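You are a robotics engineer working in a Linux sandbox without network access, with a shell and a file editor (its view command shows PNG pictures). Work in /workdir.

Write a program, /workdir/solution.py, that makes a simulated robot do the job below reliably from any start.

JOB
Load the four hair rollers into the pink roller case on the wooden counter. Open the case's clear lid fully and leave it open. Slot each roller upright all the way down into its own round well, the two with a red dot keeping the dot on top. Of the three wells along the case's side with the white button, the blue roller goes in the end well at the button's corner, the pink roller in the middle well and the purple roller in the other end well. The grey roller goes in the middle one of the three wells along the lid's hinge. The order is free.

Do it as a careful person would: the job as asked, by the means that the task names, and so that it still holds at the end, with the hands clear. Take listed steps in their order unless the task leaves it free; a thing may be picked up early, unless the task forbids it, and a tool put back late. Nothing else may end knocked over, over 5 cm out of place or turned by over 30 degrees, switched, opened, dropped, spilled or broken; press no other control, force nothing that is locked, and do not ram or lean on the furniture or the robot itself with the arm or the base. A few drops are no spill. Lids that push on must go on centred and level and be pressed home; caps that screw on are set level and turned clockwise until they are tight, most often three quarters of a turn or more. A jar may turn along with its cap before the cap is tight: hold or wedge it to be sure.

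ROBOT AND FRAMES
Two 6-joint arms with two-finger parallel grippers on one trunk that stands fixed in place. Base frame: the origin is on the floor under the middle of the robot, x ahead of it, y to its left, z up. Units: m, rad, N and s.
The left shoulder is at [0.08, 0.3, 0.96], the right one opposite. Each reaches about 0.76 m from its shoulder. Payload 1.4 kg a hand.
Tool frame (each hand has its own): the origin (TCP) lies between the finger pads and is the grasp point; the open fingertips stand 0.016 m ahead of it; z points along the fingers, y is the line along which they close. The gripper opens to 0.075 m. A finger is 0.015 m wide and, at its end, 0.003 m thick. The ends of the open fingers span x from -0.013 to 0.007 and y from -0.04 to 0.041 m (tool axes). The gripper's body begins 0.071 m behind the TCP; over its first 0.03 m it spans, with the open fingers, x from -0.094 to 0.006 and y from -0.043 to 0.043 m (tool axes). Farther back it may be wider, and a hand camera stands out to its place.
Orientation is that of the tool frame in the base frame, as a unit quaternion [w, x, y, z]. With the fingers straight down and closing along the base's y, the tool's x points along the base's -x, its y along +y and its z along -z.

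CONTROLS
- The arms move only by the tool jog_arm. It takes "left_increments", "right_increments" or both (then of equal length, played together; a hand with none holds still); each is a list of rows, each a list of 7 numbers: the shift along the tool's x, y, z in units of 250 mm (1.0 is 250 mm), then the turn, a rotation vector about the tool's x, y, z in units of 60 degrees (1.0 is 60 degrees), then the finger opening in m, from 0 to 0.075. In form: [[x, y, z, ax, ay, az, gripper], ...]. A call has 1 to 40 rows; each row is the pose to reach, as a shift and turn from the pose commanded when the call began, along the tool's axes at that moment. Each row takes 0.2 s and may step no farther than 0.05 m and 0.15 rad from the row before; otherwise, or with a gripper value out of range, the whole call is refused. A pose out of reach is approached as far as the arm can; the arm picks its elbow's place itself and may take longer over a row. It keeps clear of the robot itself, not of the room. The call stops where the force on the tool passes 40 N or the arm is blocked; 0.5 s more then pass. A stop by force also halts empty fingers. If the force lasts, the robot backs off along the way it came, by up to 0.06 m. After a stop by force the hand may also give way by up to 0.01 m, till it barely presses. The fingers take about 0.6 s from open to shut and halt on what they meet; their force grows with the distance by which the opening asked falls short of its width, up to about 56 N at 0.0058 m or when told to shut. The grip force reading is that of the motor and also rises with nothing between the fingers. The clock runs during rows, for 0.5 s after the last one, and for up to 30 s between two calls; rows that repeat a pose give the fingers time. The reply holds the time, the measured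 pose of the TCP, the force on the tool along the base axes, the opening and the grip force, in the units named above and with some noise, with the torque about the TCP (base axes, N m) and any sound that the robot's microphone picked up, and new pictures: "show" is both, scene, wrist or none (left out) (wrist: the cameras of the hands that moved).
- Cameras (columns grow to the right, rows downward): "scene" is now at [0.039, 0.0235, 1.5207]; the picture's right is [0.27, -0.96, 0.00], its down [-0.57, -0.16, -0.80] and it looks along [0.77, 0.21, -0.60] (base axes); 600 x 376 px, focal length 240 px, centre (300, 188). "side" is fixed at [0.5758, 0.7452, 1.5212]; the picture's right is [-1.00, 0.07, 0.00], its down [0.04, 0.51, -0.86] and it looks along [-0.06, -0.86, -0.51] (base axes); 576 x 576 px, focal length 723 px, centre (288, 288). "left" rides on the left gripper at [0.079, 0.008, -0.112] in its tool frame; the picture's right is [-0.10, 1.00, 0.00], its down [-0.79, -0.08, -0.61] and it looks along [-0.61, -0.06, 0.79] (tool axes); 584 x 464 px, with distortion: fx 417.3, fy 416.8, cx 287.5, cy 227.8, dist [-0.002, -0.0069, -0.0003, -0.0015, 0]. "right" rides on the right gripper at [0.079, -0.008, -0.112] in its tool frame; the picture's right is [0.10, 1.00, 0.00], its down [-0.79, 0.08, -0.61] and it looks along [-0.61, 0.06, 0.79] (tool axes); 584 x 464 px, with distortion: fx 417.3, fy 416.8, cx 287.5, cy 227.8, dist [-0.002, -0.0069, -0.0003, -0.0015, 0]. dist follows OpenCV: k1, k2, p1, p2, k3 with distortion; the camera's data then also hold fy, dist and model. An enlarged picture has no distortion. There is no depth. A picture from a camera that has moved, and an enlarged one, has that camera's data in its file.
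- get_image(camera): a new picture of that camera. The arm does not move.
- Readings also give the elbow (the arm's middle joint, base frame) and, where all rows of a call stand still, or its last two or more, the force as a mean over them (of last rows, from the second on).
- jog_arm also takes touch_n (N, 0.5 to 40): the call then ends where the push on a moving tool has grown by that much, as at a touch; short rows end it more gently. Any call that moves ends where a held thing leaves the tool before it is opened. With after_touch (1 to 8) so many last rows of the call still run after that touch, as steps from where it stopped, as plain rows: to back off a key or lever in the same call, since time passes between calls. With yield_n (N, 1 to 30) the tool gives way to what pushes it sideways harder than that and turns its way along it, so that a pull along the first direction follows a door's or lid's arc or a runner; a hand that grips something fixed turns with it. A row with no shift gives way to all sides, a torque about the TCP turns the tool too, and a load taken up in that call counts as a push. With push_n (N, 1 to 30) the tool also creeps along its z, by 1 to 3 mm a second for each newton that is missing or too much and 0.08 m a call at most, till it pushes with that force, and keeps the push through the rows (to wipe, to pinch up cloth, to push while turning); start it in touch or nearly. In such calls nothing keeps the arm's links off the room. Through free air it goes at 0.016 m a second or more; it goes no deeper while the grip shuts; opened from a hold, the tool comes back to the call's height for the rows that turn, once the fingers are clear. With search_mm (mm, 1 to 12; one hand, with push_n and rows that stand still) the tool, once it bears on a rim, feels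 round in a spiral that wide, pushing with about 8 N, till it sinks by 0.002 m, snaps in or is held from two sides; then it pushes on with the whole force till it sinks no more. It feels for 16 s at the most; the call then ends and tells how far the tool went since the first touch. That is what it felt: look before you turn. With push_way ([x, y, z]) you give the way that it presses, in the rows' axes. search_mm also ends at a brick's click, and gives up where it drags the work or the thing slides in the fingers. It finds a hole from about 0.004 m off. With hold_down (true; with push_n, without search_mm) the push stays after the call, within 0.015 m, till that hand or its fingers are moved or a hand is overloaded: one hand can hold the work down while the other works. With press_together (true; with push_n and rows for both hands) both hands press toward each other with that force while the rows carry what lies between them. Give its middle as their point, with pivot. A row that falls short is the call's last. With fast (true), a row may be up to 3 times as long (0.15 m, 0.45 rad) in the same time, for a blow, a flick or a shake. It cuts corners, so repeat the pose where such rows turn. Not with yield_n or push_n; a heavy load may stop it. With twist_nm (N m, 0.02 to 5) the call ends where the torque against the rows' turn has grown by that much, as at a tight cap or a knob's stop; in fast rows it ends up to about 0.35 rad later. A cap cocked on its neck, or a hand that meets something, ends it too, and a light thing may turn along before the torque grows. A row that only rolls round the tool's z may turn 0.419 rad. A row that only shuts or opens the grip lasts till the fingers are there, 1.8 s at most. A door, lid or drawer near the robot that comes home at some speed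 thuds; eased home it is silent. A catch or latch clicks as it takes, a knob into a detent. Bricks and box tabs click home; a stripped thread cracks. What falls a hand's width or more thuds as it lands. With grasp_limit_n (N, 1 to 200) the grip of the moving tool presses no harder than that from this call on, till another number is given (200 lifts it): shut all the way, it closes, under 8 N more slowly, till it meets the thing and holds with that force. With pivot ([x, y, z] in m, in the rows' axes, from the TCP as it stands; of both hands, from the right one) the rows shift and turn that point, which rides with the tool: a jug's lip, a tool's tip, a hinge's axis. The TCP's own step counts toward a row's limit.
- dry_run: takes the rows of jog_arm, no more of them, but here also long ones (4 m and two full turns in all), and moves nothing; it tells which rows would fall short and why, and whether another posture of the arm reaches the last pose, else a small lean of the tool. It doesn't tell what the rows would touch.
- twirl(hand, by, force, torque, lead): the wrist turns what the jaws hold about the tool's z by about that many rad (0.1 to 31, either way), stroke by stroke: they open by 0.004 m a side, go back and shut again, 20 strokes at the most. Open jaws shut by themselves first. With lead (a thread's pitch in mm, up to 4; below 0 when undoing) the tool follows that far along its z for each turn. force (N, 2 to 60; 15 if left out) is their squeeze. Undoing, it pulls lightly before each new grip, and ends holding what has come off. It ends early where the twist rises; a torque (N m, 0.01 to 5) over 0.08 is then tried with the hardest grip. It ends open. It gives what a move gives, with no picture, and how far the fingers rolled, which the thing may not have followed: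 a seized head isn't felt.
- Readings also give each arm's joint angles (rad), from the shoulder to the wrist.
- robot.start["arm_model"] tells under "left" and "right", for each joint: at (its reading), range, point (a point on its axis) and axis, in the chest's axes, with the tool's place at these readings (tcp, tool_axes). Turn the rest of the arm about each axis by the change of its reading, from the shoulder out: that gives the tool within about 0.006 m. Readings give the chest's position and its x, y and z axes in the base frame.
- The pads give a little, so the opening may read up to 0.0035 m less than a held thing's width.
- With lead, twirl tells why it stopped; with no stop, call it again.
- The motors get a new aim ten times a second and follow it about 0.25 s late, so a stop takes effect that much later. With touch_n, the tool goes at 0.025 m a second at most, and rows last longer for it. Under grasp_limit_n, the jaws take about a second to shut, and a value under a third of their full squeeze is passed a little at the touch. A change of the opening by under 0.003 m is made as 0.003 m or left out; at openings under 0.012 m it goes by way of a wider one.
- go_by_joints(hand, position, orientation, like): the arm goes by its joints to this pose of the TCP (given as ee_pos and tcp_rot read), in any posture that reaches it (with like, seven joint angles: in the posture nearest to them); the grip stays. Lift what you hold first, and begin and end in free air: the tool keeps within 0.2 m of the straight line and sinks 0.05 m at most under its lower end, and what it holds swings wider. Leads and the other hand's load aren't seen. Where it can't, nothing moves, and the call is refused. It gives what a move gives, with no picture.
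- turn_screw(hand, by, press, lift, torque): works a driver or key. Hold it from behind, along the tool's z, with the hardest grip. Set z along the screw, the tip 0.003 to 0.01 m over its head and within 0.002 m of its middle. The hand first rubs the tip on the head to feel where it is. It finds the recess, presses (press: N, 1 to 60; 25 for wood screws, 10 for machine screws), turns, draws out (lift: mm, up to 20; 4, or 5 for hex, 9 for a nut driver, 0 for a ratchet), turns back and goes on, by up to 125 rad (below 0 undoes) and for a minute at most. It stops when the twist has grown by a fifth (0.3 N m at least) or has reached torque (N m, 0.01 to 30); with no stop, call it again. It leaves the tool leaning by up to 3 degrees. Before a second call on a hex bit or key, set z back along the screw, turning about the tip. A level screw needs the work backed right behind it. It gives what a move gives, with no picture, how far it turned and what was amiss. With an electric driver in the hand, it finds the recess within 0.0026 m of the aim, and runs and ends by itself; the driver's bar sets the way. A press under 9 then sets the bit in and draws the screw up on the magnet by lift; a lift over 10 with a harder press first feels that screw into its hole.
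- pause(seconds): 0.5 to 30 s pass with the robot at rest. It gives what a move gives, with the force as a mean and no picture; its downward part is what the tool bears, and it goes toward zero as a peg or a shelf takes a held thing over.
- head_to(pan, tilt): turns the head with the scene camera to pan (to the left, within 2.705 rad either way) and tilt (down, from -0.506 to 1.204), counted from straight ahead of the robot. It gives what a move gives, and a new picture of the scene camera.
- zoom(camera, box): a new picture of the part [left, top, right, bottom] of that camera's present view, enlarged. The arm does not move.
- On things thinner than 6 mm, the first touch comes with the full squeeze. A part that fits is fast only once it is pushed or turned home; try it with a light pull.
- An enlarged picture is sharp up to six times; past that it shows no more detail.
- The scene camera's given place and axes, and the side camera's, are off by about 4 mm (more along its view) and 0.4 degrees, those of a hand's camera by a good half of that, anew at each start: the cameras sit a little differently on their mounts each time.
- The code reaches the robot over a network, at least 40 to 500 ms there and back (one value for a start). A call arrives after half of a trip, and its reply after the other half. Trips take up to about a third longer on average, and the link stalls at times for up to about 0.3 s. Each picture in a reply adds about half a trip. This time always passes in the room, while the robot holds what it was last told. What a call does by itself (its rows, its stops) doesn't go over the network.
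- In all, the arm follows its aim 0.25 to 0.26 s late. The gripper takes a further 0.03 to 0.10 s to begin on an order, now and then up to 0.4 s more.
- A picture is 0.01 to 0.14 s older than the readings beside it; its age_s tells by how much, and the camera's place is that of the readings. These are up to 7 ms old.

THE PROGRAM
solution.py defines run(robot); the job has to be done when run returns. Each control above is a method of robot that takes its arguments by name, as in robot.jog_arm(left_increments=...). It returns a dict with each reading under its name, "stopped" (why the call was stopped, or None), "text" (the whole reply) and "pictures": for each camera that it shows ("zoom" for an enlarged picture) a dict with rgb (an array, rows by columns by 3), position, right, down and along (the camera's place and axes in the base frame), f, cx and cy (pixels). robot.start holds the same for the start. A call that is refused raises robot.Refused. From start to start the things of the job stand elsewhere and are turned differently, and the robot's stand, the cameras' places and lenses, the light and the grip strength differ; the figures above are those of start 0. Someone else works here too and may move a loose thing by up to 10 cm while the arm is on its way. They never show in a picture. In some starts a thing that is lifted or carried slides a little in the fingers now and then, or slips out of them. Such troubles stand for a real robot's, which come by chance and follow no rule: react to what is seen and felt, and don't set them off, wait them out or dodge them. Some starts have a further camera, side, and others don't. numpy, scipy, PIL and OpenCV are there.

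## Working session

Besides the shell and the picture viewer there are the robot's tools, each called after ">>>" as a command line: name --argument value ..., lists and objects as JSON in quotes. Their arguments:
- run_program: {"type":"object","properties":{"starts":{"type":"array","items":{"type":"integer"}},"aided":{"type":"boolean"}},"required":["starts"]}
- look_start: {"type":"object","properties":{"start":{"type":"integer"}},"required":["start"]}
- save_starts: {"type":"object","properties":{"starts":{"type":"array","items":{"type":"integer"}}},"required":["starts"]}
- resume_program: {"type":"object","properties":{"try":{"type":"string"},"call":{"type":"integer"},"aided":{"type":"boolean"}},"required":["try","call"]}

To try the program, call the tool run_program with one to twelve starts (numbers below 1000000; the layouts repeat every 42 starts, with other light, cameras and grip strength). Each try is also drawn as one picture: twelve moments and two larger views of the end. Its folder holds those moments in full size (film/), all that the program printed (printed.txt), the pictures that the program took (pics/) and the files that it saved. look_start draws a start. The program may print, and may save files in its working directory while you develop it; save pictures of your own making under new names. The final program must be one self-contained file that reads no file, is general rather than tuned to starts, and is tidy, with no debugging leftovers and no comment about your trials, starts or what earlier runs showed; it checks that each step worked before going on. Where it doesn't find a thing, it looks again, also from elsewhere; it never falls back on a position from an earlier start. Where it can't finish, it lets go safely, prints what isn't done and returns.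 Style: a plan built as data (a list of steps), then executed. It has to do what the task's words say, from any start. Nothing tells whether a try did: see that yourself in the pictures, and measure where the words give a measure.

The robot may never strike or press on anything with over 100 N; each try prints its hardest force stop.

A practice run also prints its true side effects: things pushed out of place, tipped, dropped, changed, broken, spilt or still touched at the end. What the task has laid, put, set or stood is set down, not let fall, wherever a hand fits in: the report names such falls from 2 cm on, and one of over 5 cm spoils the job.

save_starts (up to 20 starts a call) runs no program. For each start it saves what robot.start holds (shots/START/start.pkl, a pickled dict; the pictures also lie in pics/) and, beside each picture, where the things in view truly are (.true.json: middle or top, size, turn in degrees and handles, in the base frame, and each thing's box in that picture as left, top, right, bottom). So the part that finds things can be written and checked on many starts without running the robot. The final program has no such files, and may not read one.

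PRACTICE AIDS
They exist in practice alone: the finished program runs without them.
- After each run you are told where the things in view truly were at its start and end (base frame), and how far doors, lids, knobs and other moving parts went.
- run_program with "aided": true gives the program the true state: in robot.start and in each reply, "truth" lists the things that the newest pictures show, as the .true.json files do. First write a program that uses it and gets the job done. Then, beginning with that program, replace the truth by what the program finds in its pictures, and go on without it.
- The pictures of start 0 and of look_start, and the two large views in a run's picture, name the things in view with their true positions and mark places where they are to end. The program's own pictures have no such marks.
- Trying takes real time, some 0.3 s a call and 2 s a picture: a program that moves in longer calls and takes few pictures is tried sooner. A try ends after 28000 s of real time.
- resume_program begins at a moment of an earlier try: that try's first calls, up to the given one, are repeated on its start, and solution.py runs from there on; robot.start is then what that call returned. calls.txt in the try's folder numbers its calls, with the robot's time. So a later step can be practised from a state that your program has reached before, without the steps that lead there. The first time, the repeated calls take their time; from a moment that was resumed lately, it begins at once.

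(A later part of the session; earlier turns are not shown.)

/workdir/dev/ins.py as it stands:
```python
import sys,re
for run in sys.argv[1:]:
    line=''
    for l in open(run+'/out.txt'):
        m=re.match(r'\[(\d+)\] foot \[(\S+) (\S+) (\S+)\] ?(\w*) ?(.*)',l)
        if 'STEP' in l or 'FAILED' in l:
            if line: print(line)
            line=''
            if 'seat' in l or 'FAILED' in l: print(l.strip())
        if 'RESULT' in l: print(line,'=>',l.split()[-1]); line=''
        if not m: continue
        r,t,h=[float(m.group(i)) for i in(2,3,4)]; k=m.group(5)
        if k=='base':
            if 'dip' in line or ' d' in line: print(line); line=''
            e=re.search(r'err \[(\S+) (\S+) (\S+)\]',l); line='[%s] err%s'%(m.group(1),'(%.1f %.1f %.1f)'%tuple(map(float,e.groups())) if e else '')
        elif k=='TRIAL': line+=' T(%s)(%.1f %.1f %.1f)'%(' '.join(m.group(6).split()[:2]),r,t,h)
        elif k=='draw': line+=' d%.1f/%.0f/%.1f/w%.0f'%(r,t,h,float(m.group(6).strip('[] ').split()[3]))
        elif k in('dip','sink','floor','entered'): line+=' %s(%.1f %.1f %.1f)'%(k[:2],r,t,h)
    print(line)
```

>>> run_program --starts '[1,12,13,14,15,16,17,18]' --aided true

```text
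start 1: the program ran to its end; ended at 490 s after 257 calls; force stops 0; side effects: none; picture: runs/024_start1/film.png
truly, at the start (base frame, m): heated roller set lid middle [0.689, -0.01, 0.938], turned to -0.0 degrees (shut 0.0, open 105.0); heated roller middle [0.512, 0.063, 0.88], turned -130.0 degrees; back middle roller well top [0.736, -0.01, 0.885], turned -90.0 degrees; heated roller middle [0.599, 0.155, 0.88], turned 18.0 degrees; front left roller well top [0.684, 0.05, 0.885], turned -90.0 degrees; hair curler middle [0.606, -0.004, 0.88], turned -30.0 degrees; front middle roller well top [0.684, -0.01, 0.885], turned -90.0 degrees; hair curler middle [0.52, -0.141, 0.88], turned 13.0 degrees; front right roller well top [0.684, -0.07, 0.885], turned -90.0 degrees; morning pill organiser Sunday lid middle [0.525, 0.347, 0.872], turned to -0.0 degrees (shut 0.0, open 115.0); morning pill organiser Saturday lid middle [0.524, 0.378, 0.872], turned to -0.0 degrees (shut 0.0, open 115.0); morning pill organiser Friday lid middle [0.523, 0.409, 0.872], turned to -0.0 degrees (shut 0.0, open 115.0); morning pill organiser Thursday lid middle [0.522, 0.44, 0.872], turned to -0.0 degrees (shut 0.0, open 115.0); morning pill organiser middle [0.525, 0.44, 0.86], turned -88.0 degrees; morning pill organiser Wednesday lid middle [0.521, 0.471, 0.872], turned to -0.0 degrees (shut 0.0, open 115.0); morning pill organiser Tuesday lid middle [0.52, 0.502, 0.872], turned to -0.0 degrees (shut 0.0, open 115.0)
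truly, at the end (base frame, m): heated roller set lid middle [0.772, -0.01, 1.046], turned to 105.0 degrees (shut 0.0, open 105.0); heated roller middle [0.736, -0.01, 0.915], turned -152.0 degrees; back middle roller well top [0.736, -0.01, 0.885], turned -90.0 degrees; heated roller middle [0.684, 0.05, 0.915], turned 15.0 degrees; front left roller well top [0.684, 0.05, 0.885], turned -90.0 degrees; hair curler middle [0.686, -0.011, 0.915], turned -16.0 degrees; front middle roller well top [0.684, -0.01, 0.885], turned -90.0 degrees; hair curler middle [0.683, -0.069, 0.915], turned 2.0 degrees; front right roller well top [0.684, -0.07, 0.885], turned -90.0 degrees; morning pill organiser Saturday lid middle [0.524, 0.378, 0.872], turned to -0.0 degrees (shut 0.0, open 115.0); morning pill organiser Friday lid middle [0.523, 0.409, 0.872], turned to -0.0 degrees (shut 0.0, open 115.0); morning pill organiser Sunday lid middle [0.525, 0.347, 0.872], turned to -0.0 degrees (shut 0.0, open 115.0); morning pill organiser Thursday lid middle [0.522, 0.44, 0.872], turned to -0.0 degrees (shut 0.0, open 115.0); morning pill organiser Wednesday lid middle [0.521, 0.471, 0.872], turned to -0.0 degrees (shut 0.0, open 115.0); morning pill organiser middle [0.525, 0.44, 0.86], turned -88.0 degrees; morning pill organiser Tuesday lid middle [0.52, 0.502, 0.872], turned to -0.0 degrees (shut 0.0, open 115.0)
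truly, parts that move: heated roller set lid turns from 0 (shut) to 105 (open) degrees: -0 at the start, -0 to 105 on the way, 105 at the end; morning pill organiser Sunday lid turns from 0 (shut) to 115 (open) degrees: -0 at the start, -0 to -0 on the way, -0 at the end; morning pill organiser Saturday lid turns from 0 (shut) to 115 (open) degrees: -0 at the start, -0 to -0 on the way, -0 at the end; morning pill organiser Friday lid turns from 0 (shut) to 115 (open) degrees: -0 at the start, -0 to -0 on the way, -0 at the end; morning pill organiser Thursday lid turns from 0 (shut) to 115 (open) degrees: -0 at the start, -0 to -0 on the way, -0 at the end; morning pill organiser Wednesday lid turns from 0 (shut) to 115 (open) degrees: -0 at the start, -0 to -0 on the way, -0 at the end; morning pill organiser Tuesday lid turns from 0 (shut) to 115 (open) degrees: -0 at the start, -0 to -0 on the way, -0 at the end; aroma diffuser power button slides from 0 (shut) to 3 (open) mm: -0 at the start, -0 to -0 on the way, -0 at the end
Done: the lid is open and all four rollers are in their wells

start 12: the program ran to its end; ended at 377 s after 208 calls; force stops 0; side effects: none; picture: runs/024_start12/film.png
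truly, at the start (base frame, m): heated roller set lid middle [0.689, -0.01, 0.938], turned to -0.0 degrees (shut 0.0, open 105.0); heated roller middle [0.536, 0.035, 0.88], turned 75.0 degrees; back middle roller well top [0.736, -0.01, 0.885], turned -90.0 degrees; heated roller middle [0.601, 0.16, 0.88], turned -87.0 degrees; front left roller well top [0.684, 0.05, 0.885], turned -90.0 degrees; hair curler middle [0.525, -0.194, 0.88], turned 18.0 degrees; front middle roller well top [0.684, -0.01, 0.885], turned -90.0 degrees; hair curler middle [0.57, -0.27, 0.88], turned 41.0 degrees; front right roller well top [0.684, -0.07, 0.885], turned -90.0 degrees; morning pill organiser Sunday lid middle [0.525, 0.347, 0.872], turned to -0.0 degrees (shut 0.0, open 115.0); morning pill organiser Saturday lid middle [0.524, 0.378, 0.872], turned to -0.0 degrees (shut 0.0, open 115.0); morning pill organiser Friday lid middle [0.523, 0.409, 0.872], turned to -0.0 degrees (shut 0.0, open 115.0); morning pill organiser Thursday lid middle [0.522, 0.44, 0.872], turned to -0.0 degrees (shut 0.0, open 115.0); morning pill organiser middle [0.525, 0.44, 0.86], turned -88.0 degrees; morning pill organiser Wednesday lid middle [0.521, 0.471, 0.872], turned to -0.0 degrees (shut 0.0, open 115.0); morning pill organiser Tuesday lid middle [0.52, 0.502, 0.872], turned to -0.0 degrees (shut 0.0, open 115.0)
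truly, at the end (base frame, m): heated roller set lid middle [0.772, -0.01, 1.046], turned to 105.0 degrees (shut 0.0, open 105.0); heated roller middle [0.736, -0.011, 0.915], turned 53.0 degrees; back middle roller well top [0.736, -0.01, 0.885], turned -90.0 degrees; heated roller middle [0.684, 0.051, 0.915], turned -90.0 degrees; front left roller well top [0.684, 0.05, 0.885], turned -90.0 degrees; hair curler middle [0.685, -0.006, 0.915], turned 33.0 degrees; front middle roller well top [0.684, -0.01, 0.885], turned -90.0 degrees; hair curler middle [0.685, -0.07, 0.915], turned 41.0 degrees; front right roller well top [0.684, -0.07, 0.885], turned -90.0 degrees; morning pill organiser Saturday lid middle [0.524, 0.378, 0.872], turned to -0.0 degrees (shut 0.0, open 115.0); morning pill organiser Friday lid middle [0.523, 0.409, 0.872], turned to -0.0 degrees (shut 0.0, open 115.0); morning pill organiser Sunday lid middle [0.525, 0.347, 0.872], turned to -0.0 degrees (shut 0.0, open 115.0); morning pill organiser Thursday lid middle [0.522, 0.44, 0.872], turned to -0.0 degrees (shut 0.0, open 115.0); morning pill organiser Wednesday lid middle [0.521, 0.471, 0.872], turned to -0.0 degrees (shut 0.0, open 115.0); morning pill organiser middle [0.525, 0.44, 0.86], turned -88.0 degrees; morning pill organiser Tuesday lid middle [0.52, 0.502, 0.872], turned to -0.0 degrees (shut 0.0, open 115.0)
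truly, parts that move: heated roller set lid turns from 0 (shut) to 105 (open) degrees: -0 at the start, -0 to 105 on the way, 105 at the end; morning pill organiser Sunday lid turns from 0 (shut) to 115 (open) degrees: -0 at the start, -0 to -0 on the way, -0 at the end; morning pill organiser Saturday lid turns from 0 (shut) to 115 (open) degrees: -0 at the start, -0 to -0 on the way, -0 at the end; morning pill organiser Friday lid turns from 0 (shut) to 115 (open) degrees: -0 at the start, -0 to -0 on the way, -0 at the end; morning pill organiser Thursday lid turns from 0 (shut) to 115 (open) degrees: -0 at the start, -0 to -0 on the way, -0 at the end; morning pill organiser Wednesday lid turns from 0 (shut) to 115 (open) degrees: -0 at the start, -0 to -0 on the way, -0 at the end; morning pill organiser Tuesday lid turns from 0 (shut) to 115 (open) degrees: -0 at the start, -0 to -0 on the way, -0 at the end; heated roller set power button slides from 0 (shut) to 3 (open) mm: -0 at the start, -0 to -0 on the way, -0 at the end
Done: the lid is open and all four rollers are in their wells

start 13: the program ran to its end; ended at 531 s after 285 calls; force stops 0; side effects: none; picture: runs/024_start13/film.png
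truly, at the start (base frame, m): heated roller set lid middle [0.689, -0.06, 0.938], turned to -0.0 degrees (shut 0.0, open 105.0); heated roller middle [0.5, 0.0, 0.88], turned 96.0 degrees; back middle roller well top [0.736, -0.06, 0.885], turned -90.0 degrees; heated roller middle [0.596, 0.098, 0.88], turned -55.0 degrees; front left roller well top [0.684, 0.0, 0.885], turned -90.0 degrees; hair curler middle [0.506, -0.186, 0.88], turned 50.0 degrees; front middle roller well top [0.684, -0.06, 0.885], turned -90.0 degrees; hair curler middle [0.562, -0.224, 0.88], turned 0.0 degrees; front right roller well top [0.684, -0.12, 0.885], turned -90.0 degrees; morning pill organiser Sunday lid middle [0.525, 0.297, 0.872], turned to -0.0 degrees (shut 0.0, open 115.0); morning pill organiser Saturday lid middle [0.524, 0.328, 0.872], turned to -0.0 degrees (shut 0.0, open 115.0); morning pill organiser Friday lid middle [0.523, 0.359, 0.872], turned to -0.0 degrees (shut 0.0, open 115.0); morning pill organiser middle [0.525, 0.39, 0.86], turned -88.0 degrees; morning pill organiser Wednesday lid middle [0.521, 0.421, 0.872], turned to -0.0 degrees (shut 0.0, open 115.0); morning pill organiser Tuesday lid middle [0.52, 0.452, 0.872], turned to -0.0 degrees (shut 0.0, open 115.0); morning pill organiser Monday lid middle [0.519, 0.483, 0.872], turned to -0.0 degrees (shut 0.0, open 115.0)
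truly, at the end (base frame, m): heated roller set lid middle [0.772, -0.06, 1.046], turned to 105.0 degrees (shut 0.0, open 105.0); heated roller middle [0.736, -0.059, 0.915], turned 72.0 degrees; back middle roller well top [0.736, -0.06, 0.885], turned -90.0 degrees; heated roller middle [0.684, 0.001, 0.915], turned -50.0 degrees; front left roller well top [0.685, 0.0, 0.885], turned -90.0 degrees; hair curler middle [0.687, -0.057, 0.915], turned 68.0 degrees; front middle roller well top [0.684, -0.06, 0.885], turned -90.0 degrees; hair curler middle [0.682, -0.12, 0.915], turned -4.0 degrees; front right roller well top [0.684, -0.12, 0.885], turned -90.0 degrees; morning pill organiser Thursday lid middle [0.522, 0.39, 0.872], turned to -0.0 degrees (shut 0.0, open 115.0); morning pill organiser Friday lid middle [0.523, 0.359, 0.872], turned to -0.0 degrees (shut 0.0, open 115.0); morning pill organiser Wednesday lid middle [0.521, 0.421, 0.872], turned to -0.0 degrees (shut 0.0, open 115.0); morning pill organiser Saturday lid middle [0.524, 0.328, 0.872], turned to -0.0 degrees (shut 0.0, open 115.0); morning pill organiser Tuesday lid middle [0.52, 0.452, 0.872], turned to -0.0 degrees (shut 0.0, open 115.0); morning pill organiser middle [0.525, 0.39, 0.86], turned -88.0 degrees; morning pill organiser Sunday lid middle [0.525, 0.297, 0.872], turned to -0.0 degrees (shut 0.0, open 115.0)
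truly, parts that move: heated roller set lid turns from 0 (shut) to 105 (open) degrees: -0 at the start, -0 to 105 on the way, 105 at the end; morning pill organiser Sunday lid turns from 0 (shut) to 115 (open) degrees: -0 at the start, -0 to -0 on the way, -0 at the end; morning pill organiser Saturday lid turns from 0 (shut) to 115 (open) degrees: -0 at the start, -0 to -0 on the way, -0 at the end; morning pill organiser Friday lid turns from 0 (shut) to 115 (open) degrees: -0 at the start, -0 to -0 on the way, -0 at the end; morning pill organiser Wednesday lid turns from 0 (shut) to 115 (open) degrees: -0 at the start, -0 to -0 on the way, -0 at the end; morning pill organiser Tuesday lid turns from 0 (shut) to 115 (open) degrees: -0 at the start, -0 to -0 on the way, -0 at the end; morning pill organiser Monday lid turns from 0 (shut) to 115 (open) degrees: -0 at the start, -0 to -0 on the way, -0 at the end; morning pill organiser Thursday lid turns from 0 (shut) to 115 (open) degrees: -0 at the start, -0 to -0 on the way, -0 at the end
Done: the lid is open and all four rollers are in their wells

start 14: the program ran to its end; ended at 391 s after 213 calls; force stops 0; side effects: none; picture: runs/024_start14/film.png
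truly, at the start (base frame, m): heated roller set lid middle [0.689, -0.06, 0.938], turned to -0.0 degrees (shut 0.0, open 105.0); heated roller middle [0.524, -0.039, 0.88], turned 179.0 degrees; back middle roller well top [0.736, -0.06, 0.885], turned -90.0 degrees; heated roller middle [0.547, 0.072, 0.88], turned 83.0 degrees; front left roller well top [0.684, 0.0, 0.885], turned -90.0 degrees; hair curler middle [0.58, -0.162, 0.88], turned 9.0 degrees; front middle roller well top [0.684, -0.06, 0.885], turned -90.0 degrees; hair curler middle [0.59, -0.287, 0.88], turned 169.0 degrees; front right roller well top [0.684, -0.12, 0.885], turned -90.0 degrees; morning pill organiser Sunday lid middle [0.525, 0.297, 0.872], turned to -0.0 degrees (shut 0.0, open 115.0); morning pill organiser Saturday lid middle [0.524, 0.328, 0.872], turned to -0.0 degrees (shut 0.0, open 115.0); morning pill organiser Friday lid middle [0.523, 0.359, 0.872], turned to -0.0 degrees (shut 0.0, open 115.0); morning pill organiser Thursday lid middle [0.522, 0.39, 0.872], turned to -0.0 degrees (shut 0.0, open 115.0); morning pill organiser middle [0.525, 0.39, 0.86], turned -88.0 degrees; morning pill organiser Wednesday lid middle [0.521, 0.421, 0.872], turned to -0.0 degrees (shut 0.0, open 115.0); morning pill organiser Tuesday lid middle [0.52, 0.452, 0.872], turned to -0.0 degrees (shut 0.0, open 115.0)
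truly, at the end (base frame, m): heated roller set lid middle [0.772, -0.06, 1.046], turned to 105.0 degrees (shut 0.0, open 105.0); heated roller middle [0.736, -0.06, 0.915], turned 167.0 degrees; back middle roller well top [0.736, -0.06, 0.885], turned -90.0 degrees; heated roller middle [0.683, 0.0, 0.915], turned 92.0 degrees; front left roller well top [0.684, 0.0, 0.885], turned -90.0 degrees; hair curler middle [0.686, -0.06, 0.915], turned 24.0 degrees; front middle roller well top [0.684, -0.06, 0.885], turned -90.0 degrees; hair curler middle [0.686, -0.12, 0.915], turned 158.0 degrees; front right roller well top [0.684, -0.12, 0.885], turned -90.0 degrees; morning pill organiser Thursday lid middle [0.522, 0.39, 0.872], turned to -0.0 degrees (shut 0.0, open 115.0); morning pill organiser Friday lid middle [0.523, 0.359, 0.872], turned to -0.0 degrees (shut 0.0, open 115.0); morning pill organiser Wednesday lid middle [0.521, 0.421, 0.872], turned to -0.0 degrees (shut 0.0, open 115.0); morning pill organiser Saturday lid middle [0.524, 0.328, 0.872], turned to -0.0 degrees (shut 0.0, open 115.0); morning pill organiser Tuesday lid middle [0.52, 0.452, 0.872], turned to -0.0 degrees (shut 0.0, open 115.0); morning pill organiser middle [0.525, 0.39, 0.86], turned -88.0 degrees; morning pill organiser Sunday lid middle [0.525, 0.297, 0.872], turned to -0.0 degrees (shut 0.0, open 115.0)
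truly, parts that move: heated roller set lid turns from 0 (shut) to 105 (open) degrees: -0 at the start, -0 to 105 on the way, 105 at the end; morning pill organiser Sunday lid turns from 0 (shut) to 115 (open) degrees: -0 at the start, -0 to -0 on the way, -0 at the end; morning pill organiser Saturday lid turns from 0 (shut) to 115 (open) degrees: -0 at the start, -0 to -0 on the way, -0 at the end; morning pill organiser Friday lid turns from 0 (shut) to 115 (open) degrees: -0 at the start, -0 to -0 on the way, -0 at the end; morning pill organiser Thursday lid turns from 0 (shut) to 115 (open) degrees: -0 at the start, -0 to -0 on the way, -0 at the end; morning pill organiser Wednesday lid turns from 0 (shut) to 115 (open) degrees: -0 at the start, -0 to -0 on the way, -0 at the end; morning pill organiser Tuesday lid turns from 0 (shut) to 115 (open) degrees: -0 at the start, -0 to -0 on the way, -0 at the end; heated roller set power button slides from 0 (shut) to 3 (open) mm: -0 at the start, -0 to -0 on the way, -0 at the end
Done: the lid is open and all four rollers are in their wells

start 15: the program ran to its end; ended at 373 s after 215 calls; force stops 0; side effects: none; picture: runs/024_start15/film.png
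truly, at the start (base frame, m): heated roller set lid middle [0.689, -0.01, 0.938], turned to -0.0 degrees (shut 0.0, open 105.0); heated roller middle [0.512, 0.014, 0.88], turned 177.0 degrees; back middle roller well top [0.736, -0.01, 0.885], turned -90.0 degrees; heated roller middle [0.557, 0.121, 0.88], turned -133.0 degrees; front left roller well top [0.684, 0.05, 0.885], turned -90.0 degrees; hair curler middle [0.56, -0.044, 0.88], turned -143.0 degrees; front middle roller well top [0.684, -0.01, 0.885], turned -90.0 degrees; hair curler middle [0.608, -0.205, 0.88], turned 19.0 degrees; front right roller well top [0.684, -0.07, 0.885], turned -90.0 degrees; morning pill organiser Sunday lid middle [0.525, 0.347, 0.872], turned to -0.0 degrees (shut 0.0, open 115.0); morning pill organiser Thursday lid middle [0.522, 0.44, 0.872], turned to -0.0 degrees (shut 0.0, open 115.0); morning pill organiser middle [0.525, 0.44, 0.86], turned -88.0 degrees; morning pill organiser Wednesday lid middle [0.521, 0.471, 0.872], turned to -0.0 degrees (shut 0.0, open 115.0); morning pill organiser Tuesday lid middle [0.52, 0.502, 0.872], turned to -0.0 degrees (shut 0.0, open 115.0); saline bottle middle [0.61, 0.44, 0.909], turned -90.0 degrees; morning pill organiser Monday lid middle [0.519, 0.533, 0.872], turned to -0.0 degrees (shut 0.0, open 115.0)
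truly, at the end (base frame, m): heated roller set lid middle [0.775, -0.012, 1.046], turned to 105.0 degrees (shut 0.0, open 105.0); heated roller middle [0.739, -0.013, 0.915], turned -163.0 degrees; back middle roller well top [0.739, -0.013, 0.885], turned -88.0 degrees; heated roller middle [0.685, 0.047, 0.915], turned -113.0 degrees; front left roller well top [0.686, 0.046, 0.885], turned -88.0 degrees; hair curler middle [0.691, -0.013, 0.915], turned -119.0 degrees; front middle roller well top [0.687, -0.014, 0.885], turned -88.0 degrees; hair curler middle [0.688, -0.073, 0.915], turned 44.0 degrees; front right roller well top [0.689, -0.074, 0.885], turned -88.0 degrees; morning pill organiser Saturday lid middle [0.524, 0.378, 0.872], turned to -0.0 degrees (shut 0.0, open 115.0); morning pill organiser Friday lid middle [0.523, 0.409, 0.872], turned to -0.0 degrees (shut 0.0, open 115.0); morning pill organiser Sunday lid middle [0.525, 0.347, 0.872], turned to -0.0 degrees (shut 0.0, open 115.0); morning pill organiser Thursday lid middle [0.522, 0.44, 0.872], turned to -0.0 degrees (shut 0.0, open 115.0); morning pill organiser Wednesday lid middle [0.521, 0.471, 0.872], turned to -0.0 degrees (shut 0.0, open 115.0); morning pill organiser middle [0.525, 0.44, 0.86], turned -88.0 degrees; saline cap middle [0.61, 0.44, 0.972], turned -90.0 degrees
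truly, parts that move: heated roller set lid turns from 0 (shut) to 105 (open) degrees: -0 at the start, -0 to 105 on the way, 105 at the end; morning pill organiser Sunday lid turns from 0 (shut) to 115 (open) degrees: -0 at the start, -0 to -0 on the way, -0 at the end; morning pill organiser Thursday lid turns from 0 (shut) to 115 (open) degrees: -0 at the start, -0 to -0 on the way, -0 at the end; morning pill organiser Wednesday lid turns from 0 (shut) to 115 (open) degrees: -0 at the start, -0 to -0 on the way, -0 at the end; morning pill organiser Tuesday lid turns from 0 (shut) to 115 (open) degrees: -0 at the start, -0 to -0 on the way, -0 at the end; morning pill organiser Monday lid turns from 0 (shut) to 115 (open) degrees: -0 at the start, -0 to -0 on the way, -0 at the end; morning pill organiser Saturday lid turns from 0 (shut) to 115 (open) degrees: -0 at the start, -0 to -0 on the way, -0 at the end; morning pill organiser Friday lid turns from 0 (shut) to 115 (open) degrees: -0 at the start, -0 to -0 on the way, -0 at the end
Done: the lid is open and all four rollers are in their wells

start 16: the program ran to its end; ended at 443 s after 222 calls; force stops 0; side effects: none; picture: runs/024_start16/film.png
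truly, at the start (base frame, m): heated roller set lid middle [0.689, -0.01, 0.938], turned to -0.0 degrees (shut 0.0, open 105.0); heated roller middle [0.55, 0.072, 0.88], turned 94.0 degrees; back middle roller well top [0.736, -0.01, 0.885], turned -90.0 degrees; heated roller middle [0.598, 0.172, 0.88], turned -152.0 degrees; front left roller well top [0.684, 0.05, 0.885], turned -90.0 degrees; hair curler middle [0.567, -0.15, 0.88], turned -34.0 degrees; front middle roller well top [0.684, -0.01, 0.885], turned -90.0 degrees; hair curler middle [0.641, -0.236, 0.88], turned 127.0 degrees; front right roller well top [0.684, -0.07, 0.885], turned -90.0 degrees; morning pill organiser Sunday lid middle [0.525, 0.347, 0.872], turned to -0.0 degrees (shut 0.0, open 115.0); morning pill organiser Friday lid middle [0.523, 0.409, 0.872], turned to -0.0 degrees (shut 0.0, open 115.0); morning pill organiser Thursday lid middle [0.522, 0.44, 0.872], turned to -0.0 degrees (shut 0.0, open 115.0); morning pill organiser middle [0.525, 0.44, 0.86], turned -88.0 degrees; morning pill organiser Wednesday lid middle [0.521, 0.471, 0.872], turned to -0.0 degrees (shut 0.0, open 115.0); morning pill organiser Tuesday lid middle [0.52, 0.502, 0.872], turned to -0.0 degrees (shut 0.0, open 115.0); saline bottle middle [0.61, 0.44, 0.909], turned -90.0 degrees
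truly, at the end (base frame, m): heated roller set lid middle [0.772, -0.01, 1.046], turned to 104.9 degrees (shut 0.0, open 105.0); heated roller middle [0.736, -0.01, 0.915], turned 79.0 degrees; heated roller middle [0.684, 0.05, 0.915], turned -139.0 degrees; front left roller well top [0.684, 0.05, 0.885], turned -90.0 degrees; hair curler middle [0.686, -0.009, 0.915], turned -14.0 degrees; front middle roller well top [0.684, -0.01, 0.885], turned -90.0 degrees; hair curler middle [0.684, -0.07, 0.915], turned 131.0 degrees; front right roller well top [0.684, -0.07, 0.885], turned -90.0 degrees; morning pill organiser Saturday lid middle [0.524, 0.378, 0.872], turned to -0.0 degrees (shut 0.0, open 115.0); morning pill organiser Friday lid middle [0.523, 0.409, 0.872], turned to -0.0 degrees (shut 0.0, open 115.0); morning pill organiser Sunday lid middle [0.525, 0.347, 0.872], turned to -0.0 degrees (shut 0.0, open 115.0); morning pill organiser Thursday lid middle [0.522, 0.44, 0.872], turned to -0.0 degrees (shut 0.0, open 115.0); morning pill organiser middle [0.525, 0.44, 0.86], turned -88.0 degrees; morning pill organiser Tuesday lid middle [0.52, 0.502, 0.872], turned to -0.0 degrees (shut 0.0, open 115.0); saline cap middle [0.61, 0.44, 0.972], turned -90.0 degrees; saline bottle middle [0.61, 0.44, 0.909], turned -90.0 degrees
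truly, parts that move: heated roller set lid turns from 0 (shut) to 105 (open) degrees: -0 at the start, -0 to 105 on the way, 104.9 at the end; morning pill organiser Sunday lid turns from 0 (shut) to 115 (open) degrees: -0 at the start, -0 to -0 on the way, -0 at the end; morning pill organiser Friday lid turns from 0 (shut) to 115 (open) degrees: -0 at the start, -0 to -0 on the way, -0 at the end; morning pill organiser Thursday lid turns from 0 (shut) to 115 (open) degrees: -0 at the start, -0 to -0 on the way, -0 at the end; morning pill organiser Wednesday lid turns from 0 (shut) to 115 (open) degrees: -0 at the start, -0 to -0 on the way, -0 at the end; morning pill organiser Tuesday lid turns from 0 (shut) to 115 (open) degrees: -0 at the start, -0 to -0 on the way, -0 at the end; morning pill organiser Monday lid turns from 0 (shut) to 115 (open) degrees: -0 at the start, -0 to -0 on the way, -0 at the end; morning pill organiser Saturday lid turns from 0 (shut) to 115 (open) degrees: -0 at the start, -0 to -0 on the way, -0 at the end
the grey roller was moved
Done: the lid is open and all four rollers are in their wells

start 17: the program ran to its end; ended at 430 s after 210 calls; force stops 0; side effects: none; picture: runs/024_start17/film.png
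truly, at the start (base frame, m): heated roller set lid middle [0.689, -0.01, 0.938], turned to -0.0 degrees (shut 0.0, open 105.0); heated roller middle [0.498, 0.055, 0.88], turned 8.0 degrees; back middle roller well top [0.736, -0.01, 0.885], turned -90.0 degrees; heated roller middle [0.547, 0.133, 0.88], turned 96.0 degrees; hair curler middle [0.595, -0.106, 0.88], turned -49.0 degrees; front middle roller well top [0.684, -0.01, 0.885], turned -90.0 degrees; hair curler middle [0.533, -0.223, 0.88], turned -109.0 degrees; front right roller well top [0.684, -0.07, 0.885], turned -90.0 degrees; morning pill organiser Sunday lid middle [0.525, 0.347, 0.872], turned to -0.0 degrees (shut 0.0, open 115.0); morning pill organiser Thursday lid middle [0.522, 0.44, 0.872], turned to -0.0 degrees (shut 0.0, open 115.0); morning pill organiser middle [0.525, 0.44, 0.86], turned -88.0 degrees; morning pill organiser Wednesday lid middle [0.521, 0.471, 0.872], turned to -0.0 degrees (shut 0.0, open 115.0); morning pill organiser Tuesday lid middle [0.52, 0.502, 0.872], turned to -0.0 degrees (shut 0.0, open 115.0); saline bottle middle [0.61, 0.44, 0.909], turned -90.0 degrees; morning pill organiser Monday lid middle [0.519, 0.533, 0.872], turned to -0.0 degrees (shut 0.0, open 115.0); face cloth middle [0.595, -0.48, 0.855], its own corners [[0.474, -0.424, 0.853], [0.474, -0.427, 0.859], [0.713, -0.429, 0.859], [0.714, -0.426, 0.853]], 59% lying open
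truly, at the end (base frame, m): heated roller set lid middle [0.775, -0.009, 1.046], turned to 105.0 degrees (shut 0.0, open 105.0); heated roller middle [0.738, -0.009, 0.915], turned -11.0 degrees; back middle roller well top [0.739, -0.008, 0.885], turned -91.0 degrees; heated roller middle [0.687, 0.053, 0.915], turned 112.0 degrees; front left roller well top [0.688, 0.053, 0.885], turned -91.0 degrees; hair curler middle [0.687, -0.006, 0.915], turned -48.0 degrees; front middle roller well top [0.687, -0.007, 0.885], turned -91.0 degrees; hair curler middle [0.687, -0.067, 0.915], turned -110.0 degrees; front right roller well top [0.685, -0.067, 0.885], turned -91.0 degrees; morning pill organiser Saturday lid middle [0.524, 0.378, 0.872], turned to -0.0 degrees (shut 0.0, open 115.0); morning pill organiser Friday lid middle [0.523, 0.409, 0.872], turned to -0.0 degrees (shut 0.0, open 115.0); morning pill organiser Sunday lid middle [0.525, 0.347, 0.872], turned to -0.0 degrees (shut 0.0, open 115.0); morning pill organiser Thursday lid middle [0.522, 0.44, 0.872], turned to -0.0 degrees (shut 0.0, open 115.0); morning pill organiser middle [0.525, 0.44, 0.86], turned -88.0 degrees; saline cap middle [0.61, 0.44, 0.972], turned -90.0 degrees; saline bottle middle [0.61, 0.44, 0.909], turned -90.0 degrees
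truly, parts that move: heated roller set lid turns from 0 (shut) to 105 (open) degrees: -0 at the start, -0 to 105 on the way, 105 at the end; morning pill organiser Sunday lid turns from 0 (shut) to 115 (open) degrees: -0 at the start, -0 to -0 on the way, -0 at the end; morning pill organiser Thursday lid turns from 0 (shut) to 115 (open) degrees: -0 at the start, -0 to -0 on the way, -0 at the end; morning pill organiser Wednesday lid turns from 0 (shut) to 115 (open) degrees: -0 at the start, -0 to -0 on the way, -0 at the end; morning pill organiser Tuesday lid turns from 0 (shut) to 115 (open) degrees: -0 at the start, -0 to -0 on the way, -0 at the end; morning pill organiser Monday lid turns from 0 (shut) to 115 (open) degrees: -0 at the start, -0 to -0 on the way, -0 at the end; morning pill organiser Saturday lid turns from 0 (shut) to 115 (open) degrees: -0 at the start, -0 to -0 on the way, -0 at the end; morning pill organiser Friday lid turns from 0 (shut) to 115 (open) degrees: -0 at the start, -0 to -0 on the way, -0 at the end
Done: the lid is open and all four rollers are in their wells

start 18: the program ran to its end; ended at 371 s after 204 calls; force stops 0; side effects: none; picture: runs/024_start18/film.png
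truly, at the start (base frame, m): heated roller set lid middle [0.689, -0.06, 0.938], turned to -0.0 degrees (shut 0.0, open 105.0); heated roller middle [0.496, -0.027, 0.88], turned 5.0 degrees; back middle roller well top [0.736, -0.06, 0.885], turned -90.0 degrees; heated roller middle [0.6, 0.073, 0.88], turned 125.0 degrees; front left roller well top [0.684, 0.0, 0.885], turned -90.0 degrees; hair curler middle [0.576, -0.07, 0.88], turned 96.0 degrees; front middle roller well top [0.684, -0.06, 0.885], turned -90.0 degrees; hair curler middle [0.623, -0.291, 0.88], turned 103.0 degrees; front right roller well top [0.684, -0.12, 0.885], turned -90.0 degrees; morning pill organiser Sunday lid middle [0.525, 0.297, 0.872], turned to -0.0 degrees (shut 0.0, open 115.0); morning pill organiser Saturday lid middle [0.524, 0.328, 0.872], turned to -0.0 degrees (shut 0.0, open 115.0); morning pill organiser Friday lid middle [0.523, 0.359, 0.872], turned to -0.0 degrees (shut 0.0, open 115.0); morning pill organiser Thursday lid middle [0.522, 0.39, 0.872], turned to -0.0 degrees (shut 0.0, open 115.0); morning pill organiser middle [0.525, 0.39, 0.86], turned -88.0 degrees; morning pill organiser Wednesday lid middle [0.521, 0.421, 0.872], turned to -0.0 degrees (shut 0.0, open 115.0); morning pill organiser Tuesday lid middle [0.52, 0.452, 0.872], turned to -0.0 degrees (shut 0.0, open 115.0)
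truly, at the end (base frame, m): heated roller set lid middle [0.77, -0.061, 1.046], turned to 105.0 degrees (shut 0.0, open 105.0); heated roller middle [0.734, -0.061, 0.915], turned 1.0 degrees; back middle roller well top [0.734, -0.061, 0.885], turned -90.0 degrees; heated roller middle [0.682, 0.0, 0.915], turned 134.0 degrees; front left roller well top [0.682, 0.0, 0.885], turned -90.0 degrees; hair curler middle [0.685, -0.06, 0.915], turned 99.0 degrees; front middle roller well top [0.682, -0.06, 0.885], turned -90.0 degrees; hair curler middle [0.683, -0.12, 0.915], turned 110.0 degrees; front right roller well top [0.682, -0.12, 0.885], turned -90.0 degrees; morning pill organiser Thursday lid middle [0.522, 0.39, 0.872], turned to -0.0 degrees (shut 0.0, open 115.0); morning pill organiser Friday lid middle [0.523, 0.359, 0.872], turned to -0.0 degrees (shut 0.0, open 115.0); morning pill organiser Wednesday lid middle [0.521, 0.421, 0.872], turned to -0.0 degrees (shut 0.0, open 115.0); morning pill organiser Saturday lid middle [0.524, 0.328, 0.872], turned to -0.0 degrees (shut 0.0, open 115.0); morning pill organiser Tuesday lid middle [0.52, 0.452, 0.872], turned to -0.0 degrees (shut 0.0, open 115.0); morning pill organiser middle [0.525, 0.39, 0.86], turned -88.0 degrees; morning pill organiser Sunday lid middle [0.525, 0.297, 0.872], turned to -0.0 degrees (shut 0.0, open 115.0)
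truly, parts that move: heated roller set lid turns from 0 (shut) to 105 (open) degrees: -0 at the start, -0 to 105 on the way, 105 at the end; morning pill organiser Sunday lid turns from 0 (shut) to 115 (open) degrees: -0 at the start, -0 to -0 on the way, -0 at the end; morning pill organiser Saturday lid turns from 0 (shut) to 115 (open) degrees: -0 at the start, -0 to -0 on the way, -0 at the end; morning pill organiser Friday lid turns from 0 (shut) to 115 (open) degrees: -0 at the start, -0 to -0 on the way, -0 at the end; morning pill organiser Thursday lid turns from 0 (shut) to 115 (open) degrees: -0 at the start, -0 to -0 on the way, -0 at the end; morning pill organiser Wednesday lid turns from 0 (shut) to 115 (open) degrees: -0 at the start, -0 to -0 on the way, -0 at the end; morning pill organiser Tuesday lid turns from 0 (shut) to 115 (open) degrees: -0 at the start, -0 to -0 on the way, -0 at the end; heated roller set power button slides from 0 (shut) to 3 (open) mm: -0 at the start, -0 to -0 on the way, -0 at the end
Done: the lid is open and all four rollers are in their wells
```

```bash
cd /workdir; for n in 1 12 13 14 15 16 17 18; do echo "== $n"; grep -E "PLAN|FAILED|STEP|survey" runs/024_start$n/out.txt | awk '{ if ($2=="survey") printf("%s %s %s %s %s lid %s | ",$1,$3,$4,$5,$6,$9); else if ($2=="STEP") printf("%s\n",$3); else if ($2=="FAILED") print $0 }' | sed 's/^/  /'; echo; done | cut -c1-150
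```

```text
== 1
  [6] [0.708 -0.009 0.843] 0.003 lid 0.500 | (calibrate:l)
  [22] [0.708 -0.009 0.843] 0.002 lid 0.500 | (calibrate:r)
  [34] [0.708 -0.009 0.843] 0.003 lid 0.500 | (set_aside:r:pink54)
  [54] [0.708 -0.009 0.843] 0.002 lid 0.500 | (hook_lid:r)
  [75] [0.708 -0.009 0.843] 0.003 lid 73.5 | (push_lid:r)
  [86] [0.708 -0.009 0.843] 0.002 lid 105.0 | (seat:r:grey67)
  [146] [0.708 -0.009 0.843] 0.002 lid 105.0 | (seat:l:purple52)
  [185] [0.708 -0.009 0.843] 0.003 lid 105.0 | (seat:r:pink55)
  [217] [0.708 -0.009 0.843] 0.003 lid 105.0 | (seat:r:blue49)
  [257] [0.708 -0.009 0.843] 0.002 lid 105.0 | 
== 12
  [6] [0.708 -0.014 0.847] 0.002 lid 0.500 | (calibrate:l)
  [22] [0.708 -0.014 0.847] 0.002 lid 0.500 | (calibrate:r)
  [34] [0.708 -0.014 0.847] 0.002 lid 0.500 | (hook_lid:r)
  [54] [0.708 -0.014 0.847] 0.001 lid 73.5 | (push_lid:r)
  [65] [0.708 -0.014 0.847] 0.001 lid 105.0 | (seat:r:grey67)
  [108] [0.708 -0.014 0.847] 0.001 lid 105.0 | (seat:l:purple49)
  [144] [0.708 -0.014 0.847] 0.001 lid 105.0 | (seat:r:pink55)
  [175] [0.708 -0.014 0.847] 0.000 lid 105.0 | (seat:r:blue49)
  [208] [0.708 -0.014 0.847] 0.001 lid 105.0 | 
== 13
  [6] [0.708 -0.068 0.857] -0.012 lid 0.500 | (calibrate:l)
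  [22] [0.708 -0.068 0.857] -0.012 lid 0.500 | (calibrate:r)
  [34] [0.708 -0.068 0.857] -0.012 lid 0.500 | (hook_lid:r)
  [53] [0.708 -0.068 0.857] -0.012 lid 3.5 | (hook_lid:r)
  [71] [0.708 -0.068 0.857] -0.012 lid 4.0 | (hook_lid:r)
  [89] [0.708 -0.068 0.857] -0.012 lid 4.0 | (hook_lid:r)
  [107] [0.708 -0.068 0.857] -0.012 lid 4.5 | (hook_lid:r)
  [126] [0.708 -0.067 0.857] -0.017 lid 72.0 | (push_lid:r)
  [137] [0.708 -0.067 0.857] -0.016 lid 105.0 | (seat:r:grey65)
  [179] [0.708 -0.067 0.857] -0.017 lid 105.0 | (seat:r:pink55)
  [212] [0.708 -0.067 0.857] -0.017 lid 105.0 | (seat:r:blue52)
  [249] [0.707 -0.067 0.857] -0.018 lid 104.5 | (seat:l:purple55)
  [285] [0.707 -0.067 0.857] -0.018 lid 104.5 | 
== 14
  [6] [0.708 -0.059 0.850] -0.003 lid 0.500 | (calibrate:l)
  [22] [0.708 -0.059 0.850] -0.003 lid 0.500 | (calibrate:r)
  [34] [0.708 -0.059 0.850] -0.003 lid 0.500 | (hook_lid:r)
  [54] [0.708 -0.059 0.850] -0.004 lid 73.0 | (push_lid:r)
  [65] [0.708 -0.059 0.850] -0.003 lid 105.0 | (seat:r:grey65)
  [105] [0.708 -0.059 0.850] -0.004 lid 105.0 | (seat:r:pink55)
  [140] [0.708 -0.059 0.850] -0.004 lid 105.0 | (seat:r:blue46)
  [175] [0.708 -0.059 0.850] -0.003 lid 105.0 | (seat:l:purple55)
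  [213] [0.708 -0.059 0.850] -0.003 lid 105.0 | 
== 15
  [6] [0.711 -0.011 0.853] 0.006 lid 0.500 | (calibrate:l)
  [22] [0.711 -0.011 0.853] 0.006 lid 0.500 | (calibrate:r)
  [34] [0.711 -0.011 0.853] 0.006 lid 0.500 | (hook_lid:l)
  [54] [0.714 -0.014 0.853] 0.032 lid 58.5 | (push_lid:l)
  [66] [0.714 -0.014 0.853] 0.032 lid 105.0 | (seat:l:grey67)
  [104] [0.714 -0.014 0.853] 0.032 lid 105.0 | (seat:l:purple49)
  [143] [0.714 -0.014 0.853] 0.032 lid 104.5 | (seat:r:pink58)
  [176] [0.714 -0.014 0.853] 0.033 lid 104.5 | (seat:r:blue52)
  [215] [0.714 -0.014 0.853] 0.033 lid 104.5 | 
== 16
  [6] [0.708 -0.006 0.848] 0.003 lid 0.000 | (calibrate:l)
  [22] [0.708 -0.006 0.848] 0.003 lid 0.000 | (calibrate:r)
  [34] [0.708 -0.006 0.848] 0.003 lid 0.000 | (hook_lid:r)
  [54] [0.708 -0.006 0.848] 0.001 lid 72.0 | (push_lid:r)
  [65] [0.708 -0.006 0.848] 0.001 lid 105.0 | (seat:r:grey65)
  [69] FAILED the grey roller was moved 
  [73] [0.708 -0.006 0.848] 0.001 lid 105.0 | (seat:r:grey65)
  [111] [0.708 -0.006 0.848] 0.001 lid 105.0 | (seat:l:purple49)
  [146] [0.708 -0.006 0.848] 0.001 lid 105.0 | (seat:r:pink52)
  [180] [0.708 -0.006 0.848] 0.001 lid 105.0 | (seat:r:blue46)
  [222] [0.708 -0.006 0.848] 0.000 lid 105.0 | 
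== 17
  [6] [0.705 -0.013 0.855] -0.001 lid 0.000 | (calibrate:l)
  [22] [0.705 -0.013 0.855] -0.001 lid 0.000 | (calibrate:r)
  [34] [0.705 -0.013 0.855] -0.001 lid 0.000 | (hook_lid:r)
  [54] [0.707 -0.011 0.855] -0.019 lid 65.0 | (push_lid:r)
  [66] [0.707 -0.010 0.855] -0.020 lid 105.0 | (seat:r:grey67)
  [109] [0.707 -0.010 0.855] -0.020 lid 105.0 | (seat:r:pink58)
  [144] [0.707 -0.010 0.855] -0.020 lid 105.0 | (seat:l:purple52)
  [180] [0.707 -0.010 0.855] -0.020 lid 105.0 | (seat:r:blue49)
  [210] [0.707 -0.010 0.855] -0.020 lid 105.0 | 
== 18
  [6] [0.703 -0.064 0.845] 0.000 lid 1.0 | (calibrate:l)
  [22] [0.703 -0.064 0.845] -0.000 lid 1.0 | (calibrate:r)
  [34] [0.703 -0.064 0.845] 0.000 lid 1.0 | (hook_lid:r)
  [54] [0.703 -0.064 0.845] -0.000 lid 74.0 | (push_lid:r)
  [65] [0.703 -0.064 0.845] -0.000 lid 105.0 | (seat:r:grey61)
  [104] [0.703 -0.064 0.845] -0.000 lid 105.0 | (seat:r:pink55)
  [138] [0.703 -0.064 0.845] -0.000 lid 105.0 | (seat:r:blue42)
  [168] [0.702 -0.065 0.845] -0.008 lid 105.0 | (seat:l:purple55)
  [204] [0.701 -0.064 0.845] -0.006 lid 105.0 | 
```

```bash
cd /workdir && python dev/ins.py runs/024_start1 runs/024_start13 runs/024_start15 runs/024_start17 runs/024_start18 | cut -c1-330
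```

```text
[86] STEP (seat:r:grey67)
[102] err(-0.8 0.6 0.8) d4.8/-2/23.1/w8 d3.9/-2/22.8/w6 d3.4/-2/22.4/w27 d2.9/-1/22.2/w49 d2.2/-1/21.9/w53 d1.8/-1/21.9/w66 d0.9/-1/20.8/w66 d0.8/-1/21.1/w91 si(-0.4 -1.4 20.4) si(-2.2 -1.3 17.9) si(-1.8 -1.4 17.4) fl(0.7 0.1 19.3) en(-0.1 0.3 22.2)
[123] err(-0.5 1.2 1.7) d6.4/-1/27.2/w-12 d5.0/-1/24.4/w15 d4.6/-1/24.0/w30 d4.2/-1/23.7/w54 d3.5/-1/22.1/w59 d2.7/-1/21.7/w61 d1.5/-1/21.2/w64 d1.1/-1/21.0/w85 si(1.0 -1.0 21.0) si(-1.5 -0.4 16.2) si(-1.2 0.1 14.5) fl(0.3 2.0 13.5) si(0.1 2.0 13.0) si(0.1 1.5 12.4) si(0.6 1.1 11.4) en(-0.6 2.1 11.9)
[146] STEP (seat:l:purple52)
[164] err(-0.2 -0.6 1.0) d7.3/2/24.2/w1 d5.6/1/23.5/w11 d5.5/1/23.2/w39 d3.2/1/21.9/w46 d-0.3/1/20.2/w36 d-0.4/1/18.4/w61 si(-0.5 0.5 17.9) si(-0.2 0.5 14.9) si(-0.0 0.9 14.1) fl(1.0 -0.2 13.7) si(0.7 -0.7 13.1) si(1.2 -0.1 12.0) si(1.3 -0.1 11.3) en(-1.4 -1.8 11.8)
[185] STEP (seat:r:pink55)
[205] err(0.4 -0.4 0.6) d6.5/-2/23.9/w5 d0.1/-2/15.0/w2 d-1.6/-2/13.2/w1 fl(0.0 -0.0 3.2) en(0.9 -0.9 4.8)
[217] STEP (seat:r:blue49)
[240] err(0.4 0.2 0.5) d4.9/1/22.2/w-6 d1.3/1/20.4/w-9 d0.3/1/18.1/w21 d0.3/1/16.9/w51 d0.1/1/16.8/w63 d-0.8/1/17.6/w76 si(-0.9 0.7 17.0) si(-0.4 0.1 9.5) fl(2.9 -1.0 4.7) en(4.1 -1.8 5.0)
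[137] STEP (seat:r:grey65)
[160] err(0.1 -0.0 0.9) d5.7/-2/29.5/w-13 d2.8/-2/24.3/w-8 d2.7/-2/24.0/w12 d1.3/-2/23.5/w12 d-1.0/-1/19.9/w11 d-0.9/-1/19.3/w37 d-1.1/-1/19.1/w57 si(-1.3 -1.0 18.1) si(-0.7 -0.3 15.1) si(-0.2 -0.3 13.2) fl(0.5 1.6 3.2) en(-0.0 2.1 4.0)
[179] STEP (seat:r:pink55)
[195] err(0.3 0.5 1.2) d6.1/0/28.7/w4 d0.7/0/22.5/w-1 d-2.5/-0/18.0/w8 d-2.8/-0/17.8/w30 d-3.1/-0/17.7/w50 d-3.2/-0/18.0/w61 si(-3.5 -0.3 17.1) si(-2.7 1.1 11.0) fl(0.8 1.1 1.9) en(4.0 1.3 5.8)
[212] STEP (seat:r:blue52)
[230] err(1.5 0.3 0.3) d4.9/1/22.4/w-8 d1.6/0/18.1/w1 d1.7/0/18.1/w18 d1.4/0/17.9/w41 d1.3/0/18.2/w58 d0.8/0/18.4/w70 d0.6/0/18.1/w90 si(0.6 0.5 17.5) si(0.6 0.9 14.3) si(1.4 1.5 7.8) fl(1.4 -0.2 1.7) en(2.3 -1.1 2.6)
[249] STEP (seat:l:purple55)
[265] err(0.3 0.3 0.1) d7.3/-0/25.7/w-1 d4.4/0/22.0/w14 d4.5/0/21.6/w40 d2.4/-0/21.0/w45 d-0.3/-0/18.2/w50 d-0.2/0/17.3/w71 si(-0.1 0.2 16.3) si(0.3 -0.6 11.2) fl(1.5 0.5 9.0) si(1.5 0.5 7.7) si(1.5 0.8 7.1) si(1.5 0.6 6.3) en(1.0 1.0 6.8)
[66] STEP (seat:l:grey67)
[82] err(1.1 -0.9 0.9) d4.5/-0/25.2/w-1 d2.2/0/21.3/w8 d0.8/0/19.0/w21 d0.8/0/19.2/w45 d0.2/0/19.4/w44 d0.1/-0/19.1/w60 d-0.0/0/18.7/w81 si(-0.1 -0.2 18.0) si(0.2 -0.1 15.2) si(0.8 -0.5 12.4) fl(1.0 -1.2 12.0) si(1.0 -1.2 11.5) si(1.4 -0.9 10.4) si(1.3 -0.9 9.8) en(-0.4 -0.8 10.6)
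[104] STEP (seat:l:purple49)
[122] err(1.1 0.1 0.2) d7.5/1/23.3/w-6 d5.6/1/22.6/w11 d4.8/1/22.3/w28 d2.3/0/21.1/w37 d-0.7/0/19.1/w49 d-0.9/0/19.0/w64 si(-0.8 0.5 18.7) si(-0.0 0.2 14.1) si(-0.2 0.4 13.0) fl(1.0 -0.3 13.5) si(0.7 -0.0 12.7) si(0.8 -0.1 12.1) si(0.9 -0.1 11.6) en(1.2 0.3 14.4)
[143] STEP (seat:r:pink58)
[159] err(0.1 -0.7 1.0) d6.3/-1/28.0/w-1 d2.6/-1/22.1/w-0 d-1.1/-1/16.7/w8 d-2.6/-1/15.2/w22 d-2.6/-1/14.9/w43 d-3.6/-2/15.0/w39 d-4.7/-2/14.1/w73 si(-5.8 -2.1 12.0) fl(2.3 -2.9 3.8) en(7.6 -1.0 5.1)
[176] STEP (seat:r:blue52)
[194] err(2.0 -0.4 1.2) d6.7/-0/24.8/w-13 d1.3/-0/17.6/w-17 d0.1/0/16.9/w2 d-0.2/0/16.9/w24 d-0.6/0/16.4/w45 d-1.3/0/16.4/w54 d-2.4/0/15.8/w64 si(-2.8 0.6 15.1) si(-5.8 0.6 9.9) fl(-2.9 1.0 9.3) si(-3.4 1.6 8.8) si(-2.9 1.5 8.2) si(-3.2 2.3 7.6) en(-1.5 1.8 9.0)
[66] STEP (seat:r:grey67)
[88] err(-0.6 -0.8 2.2) d6.4/-1/25.7/w-12 d5.0/-2/23.3/w2 d3.9/-2/23.2/w6 d1.8/-2/21.9/w0 d1.3/-1/21.8/w23 d-0.1/-1/20.6/w53 d-2.2/-1/17.1/w61 si(-2.3 -0.9 16.5) si(-1.6 -0.7 12.2) fl(-0.3 -0.2 11.5) si(-0.6 -0.2 11.0) si(-0.6 0.2 10.1) si(-0.6 0.3 9.0) en(-1.0 0.3 11.1)
[109] STEP (seat:r:pink58)
[127] err(0.5 0.2 1.5) d5.0/0/25.8/w-6 d1.0/0/20.1/w0 d-2.5/-0/15.3/w1 d-2.7/-0/15.4/w27 d-2.9/-0/15.1/w53 d-3.2/-0/15.1/w61 si(-3.1 -0.0 14.6) si(-2.7 0.9 11.5) fl(0.5 1.4 2.2) en(1.2 1.4 2.4)
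[144] STEP (seat:l:purple52)
[160] err(1.1 0.9 0.9) d7.1/0/27.5/w6 d3.1/0/22.6/w13 d0.5/0/19.4/w21 d0.2/0/19.0/w35 d-0.3/0/19.0/w56 si(0.0 0.4 17.1) si(0.3 -0.1 14.6) si(0.3 -0.1 14.1) fl(1.0 0.7 13.6) si(1.0 0.9 13.1) si(1.0 1.6 12.0) si(0.9 1.5 11.5) en(-0.5 1.2 12.4)
[180] STEP (seat:r:blue49)
[196] err(0.4 0.7 1.0) d8.4/1/22.5/w-16 d7.3/1/21.9/w-5 d3.8/1/20.8/w-3 d-0.7/1/15.8/w-4 d-1.6/1/11.6/w39 fl(0.6 -0.6 2.5) en(3.7 -0.6 3.6)
[65] STEP (seat:r:grey61)
[83] err(-0.9 0.0 1.0) d6.0/1/26.9/w7 d3.4/1/23.5/w15 d2.3/1/23.1/w18 d-1.1/1/19.8/w16 d-1.4/1/18.8/w41 d-1.3/0/18.8/w62 si(-1.5 0.2 17.1) si(-0.8 0.1 14.3) si(-0.7 1.1 13.5) fl(0.3 -0.2 8.6) si(0.5 -0.8 8.4) si(0.4 -0.7 7.1) si(0.9 1.2 5.3) en(-0.4 1.6 5.9)
[104] STEP (seat:r:pink55)
[122] err(0.0 -0.1 1.1) d4.0/2/21.8/w-14 d0.3/2/17.2/w-15 d-2.1/2/15.3/w-3 d-2.5/1/15.0/w18 d-2.7/1/14.8/w38 d-4.6/1/14.0/w46 d-6.4/-0/11.8/w59 fl(-1.8 -2.3 3.0) en(0.4 -3.2 4.3)
[138] STEP (seat:r:blue42)
[154] err(2.4 0.0 0.8) d7.1/-1/21.6/w-14 d3.0/-1/17.5/w-8 d0.9/-1/14.4/w15 d0.5/-1/14.1/w38 d-1.9/0/12.4/w51 fl(-0.3 0.3 2.1) en(-0.2 0.4 4.9)
[168] STEP (seat:l:purple55)
[184] err(0.7 0.8 -0.4) d6.4/-2/23.0/w0 d5.2/-2/22.2/w13 d1.7/-0/19.3/w14 d0.6/-0/16.5/w38 d0.1/-0/16.7/w54 d-0.1/-0/16.5/w70 si(-0.3 -0.3 14.9) si(0.5 -0.3 10.2) fl(1.5 -0.6 8.8) si(1.5 -0.7 8.3) si(1.6 -0.9 7.3) si(1.5 -0.9 5.7) en(0.7 -1.0 6.6)
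```

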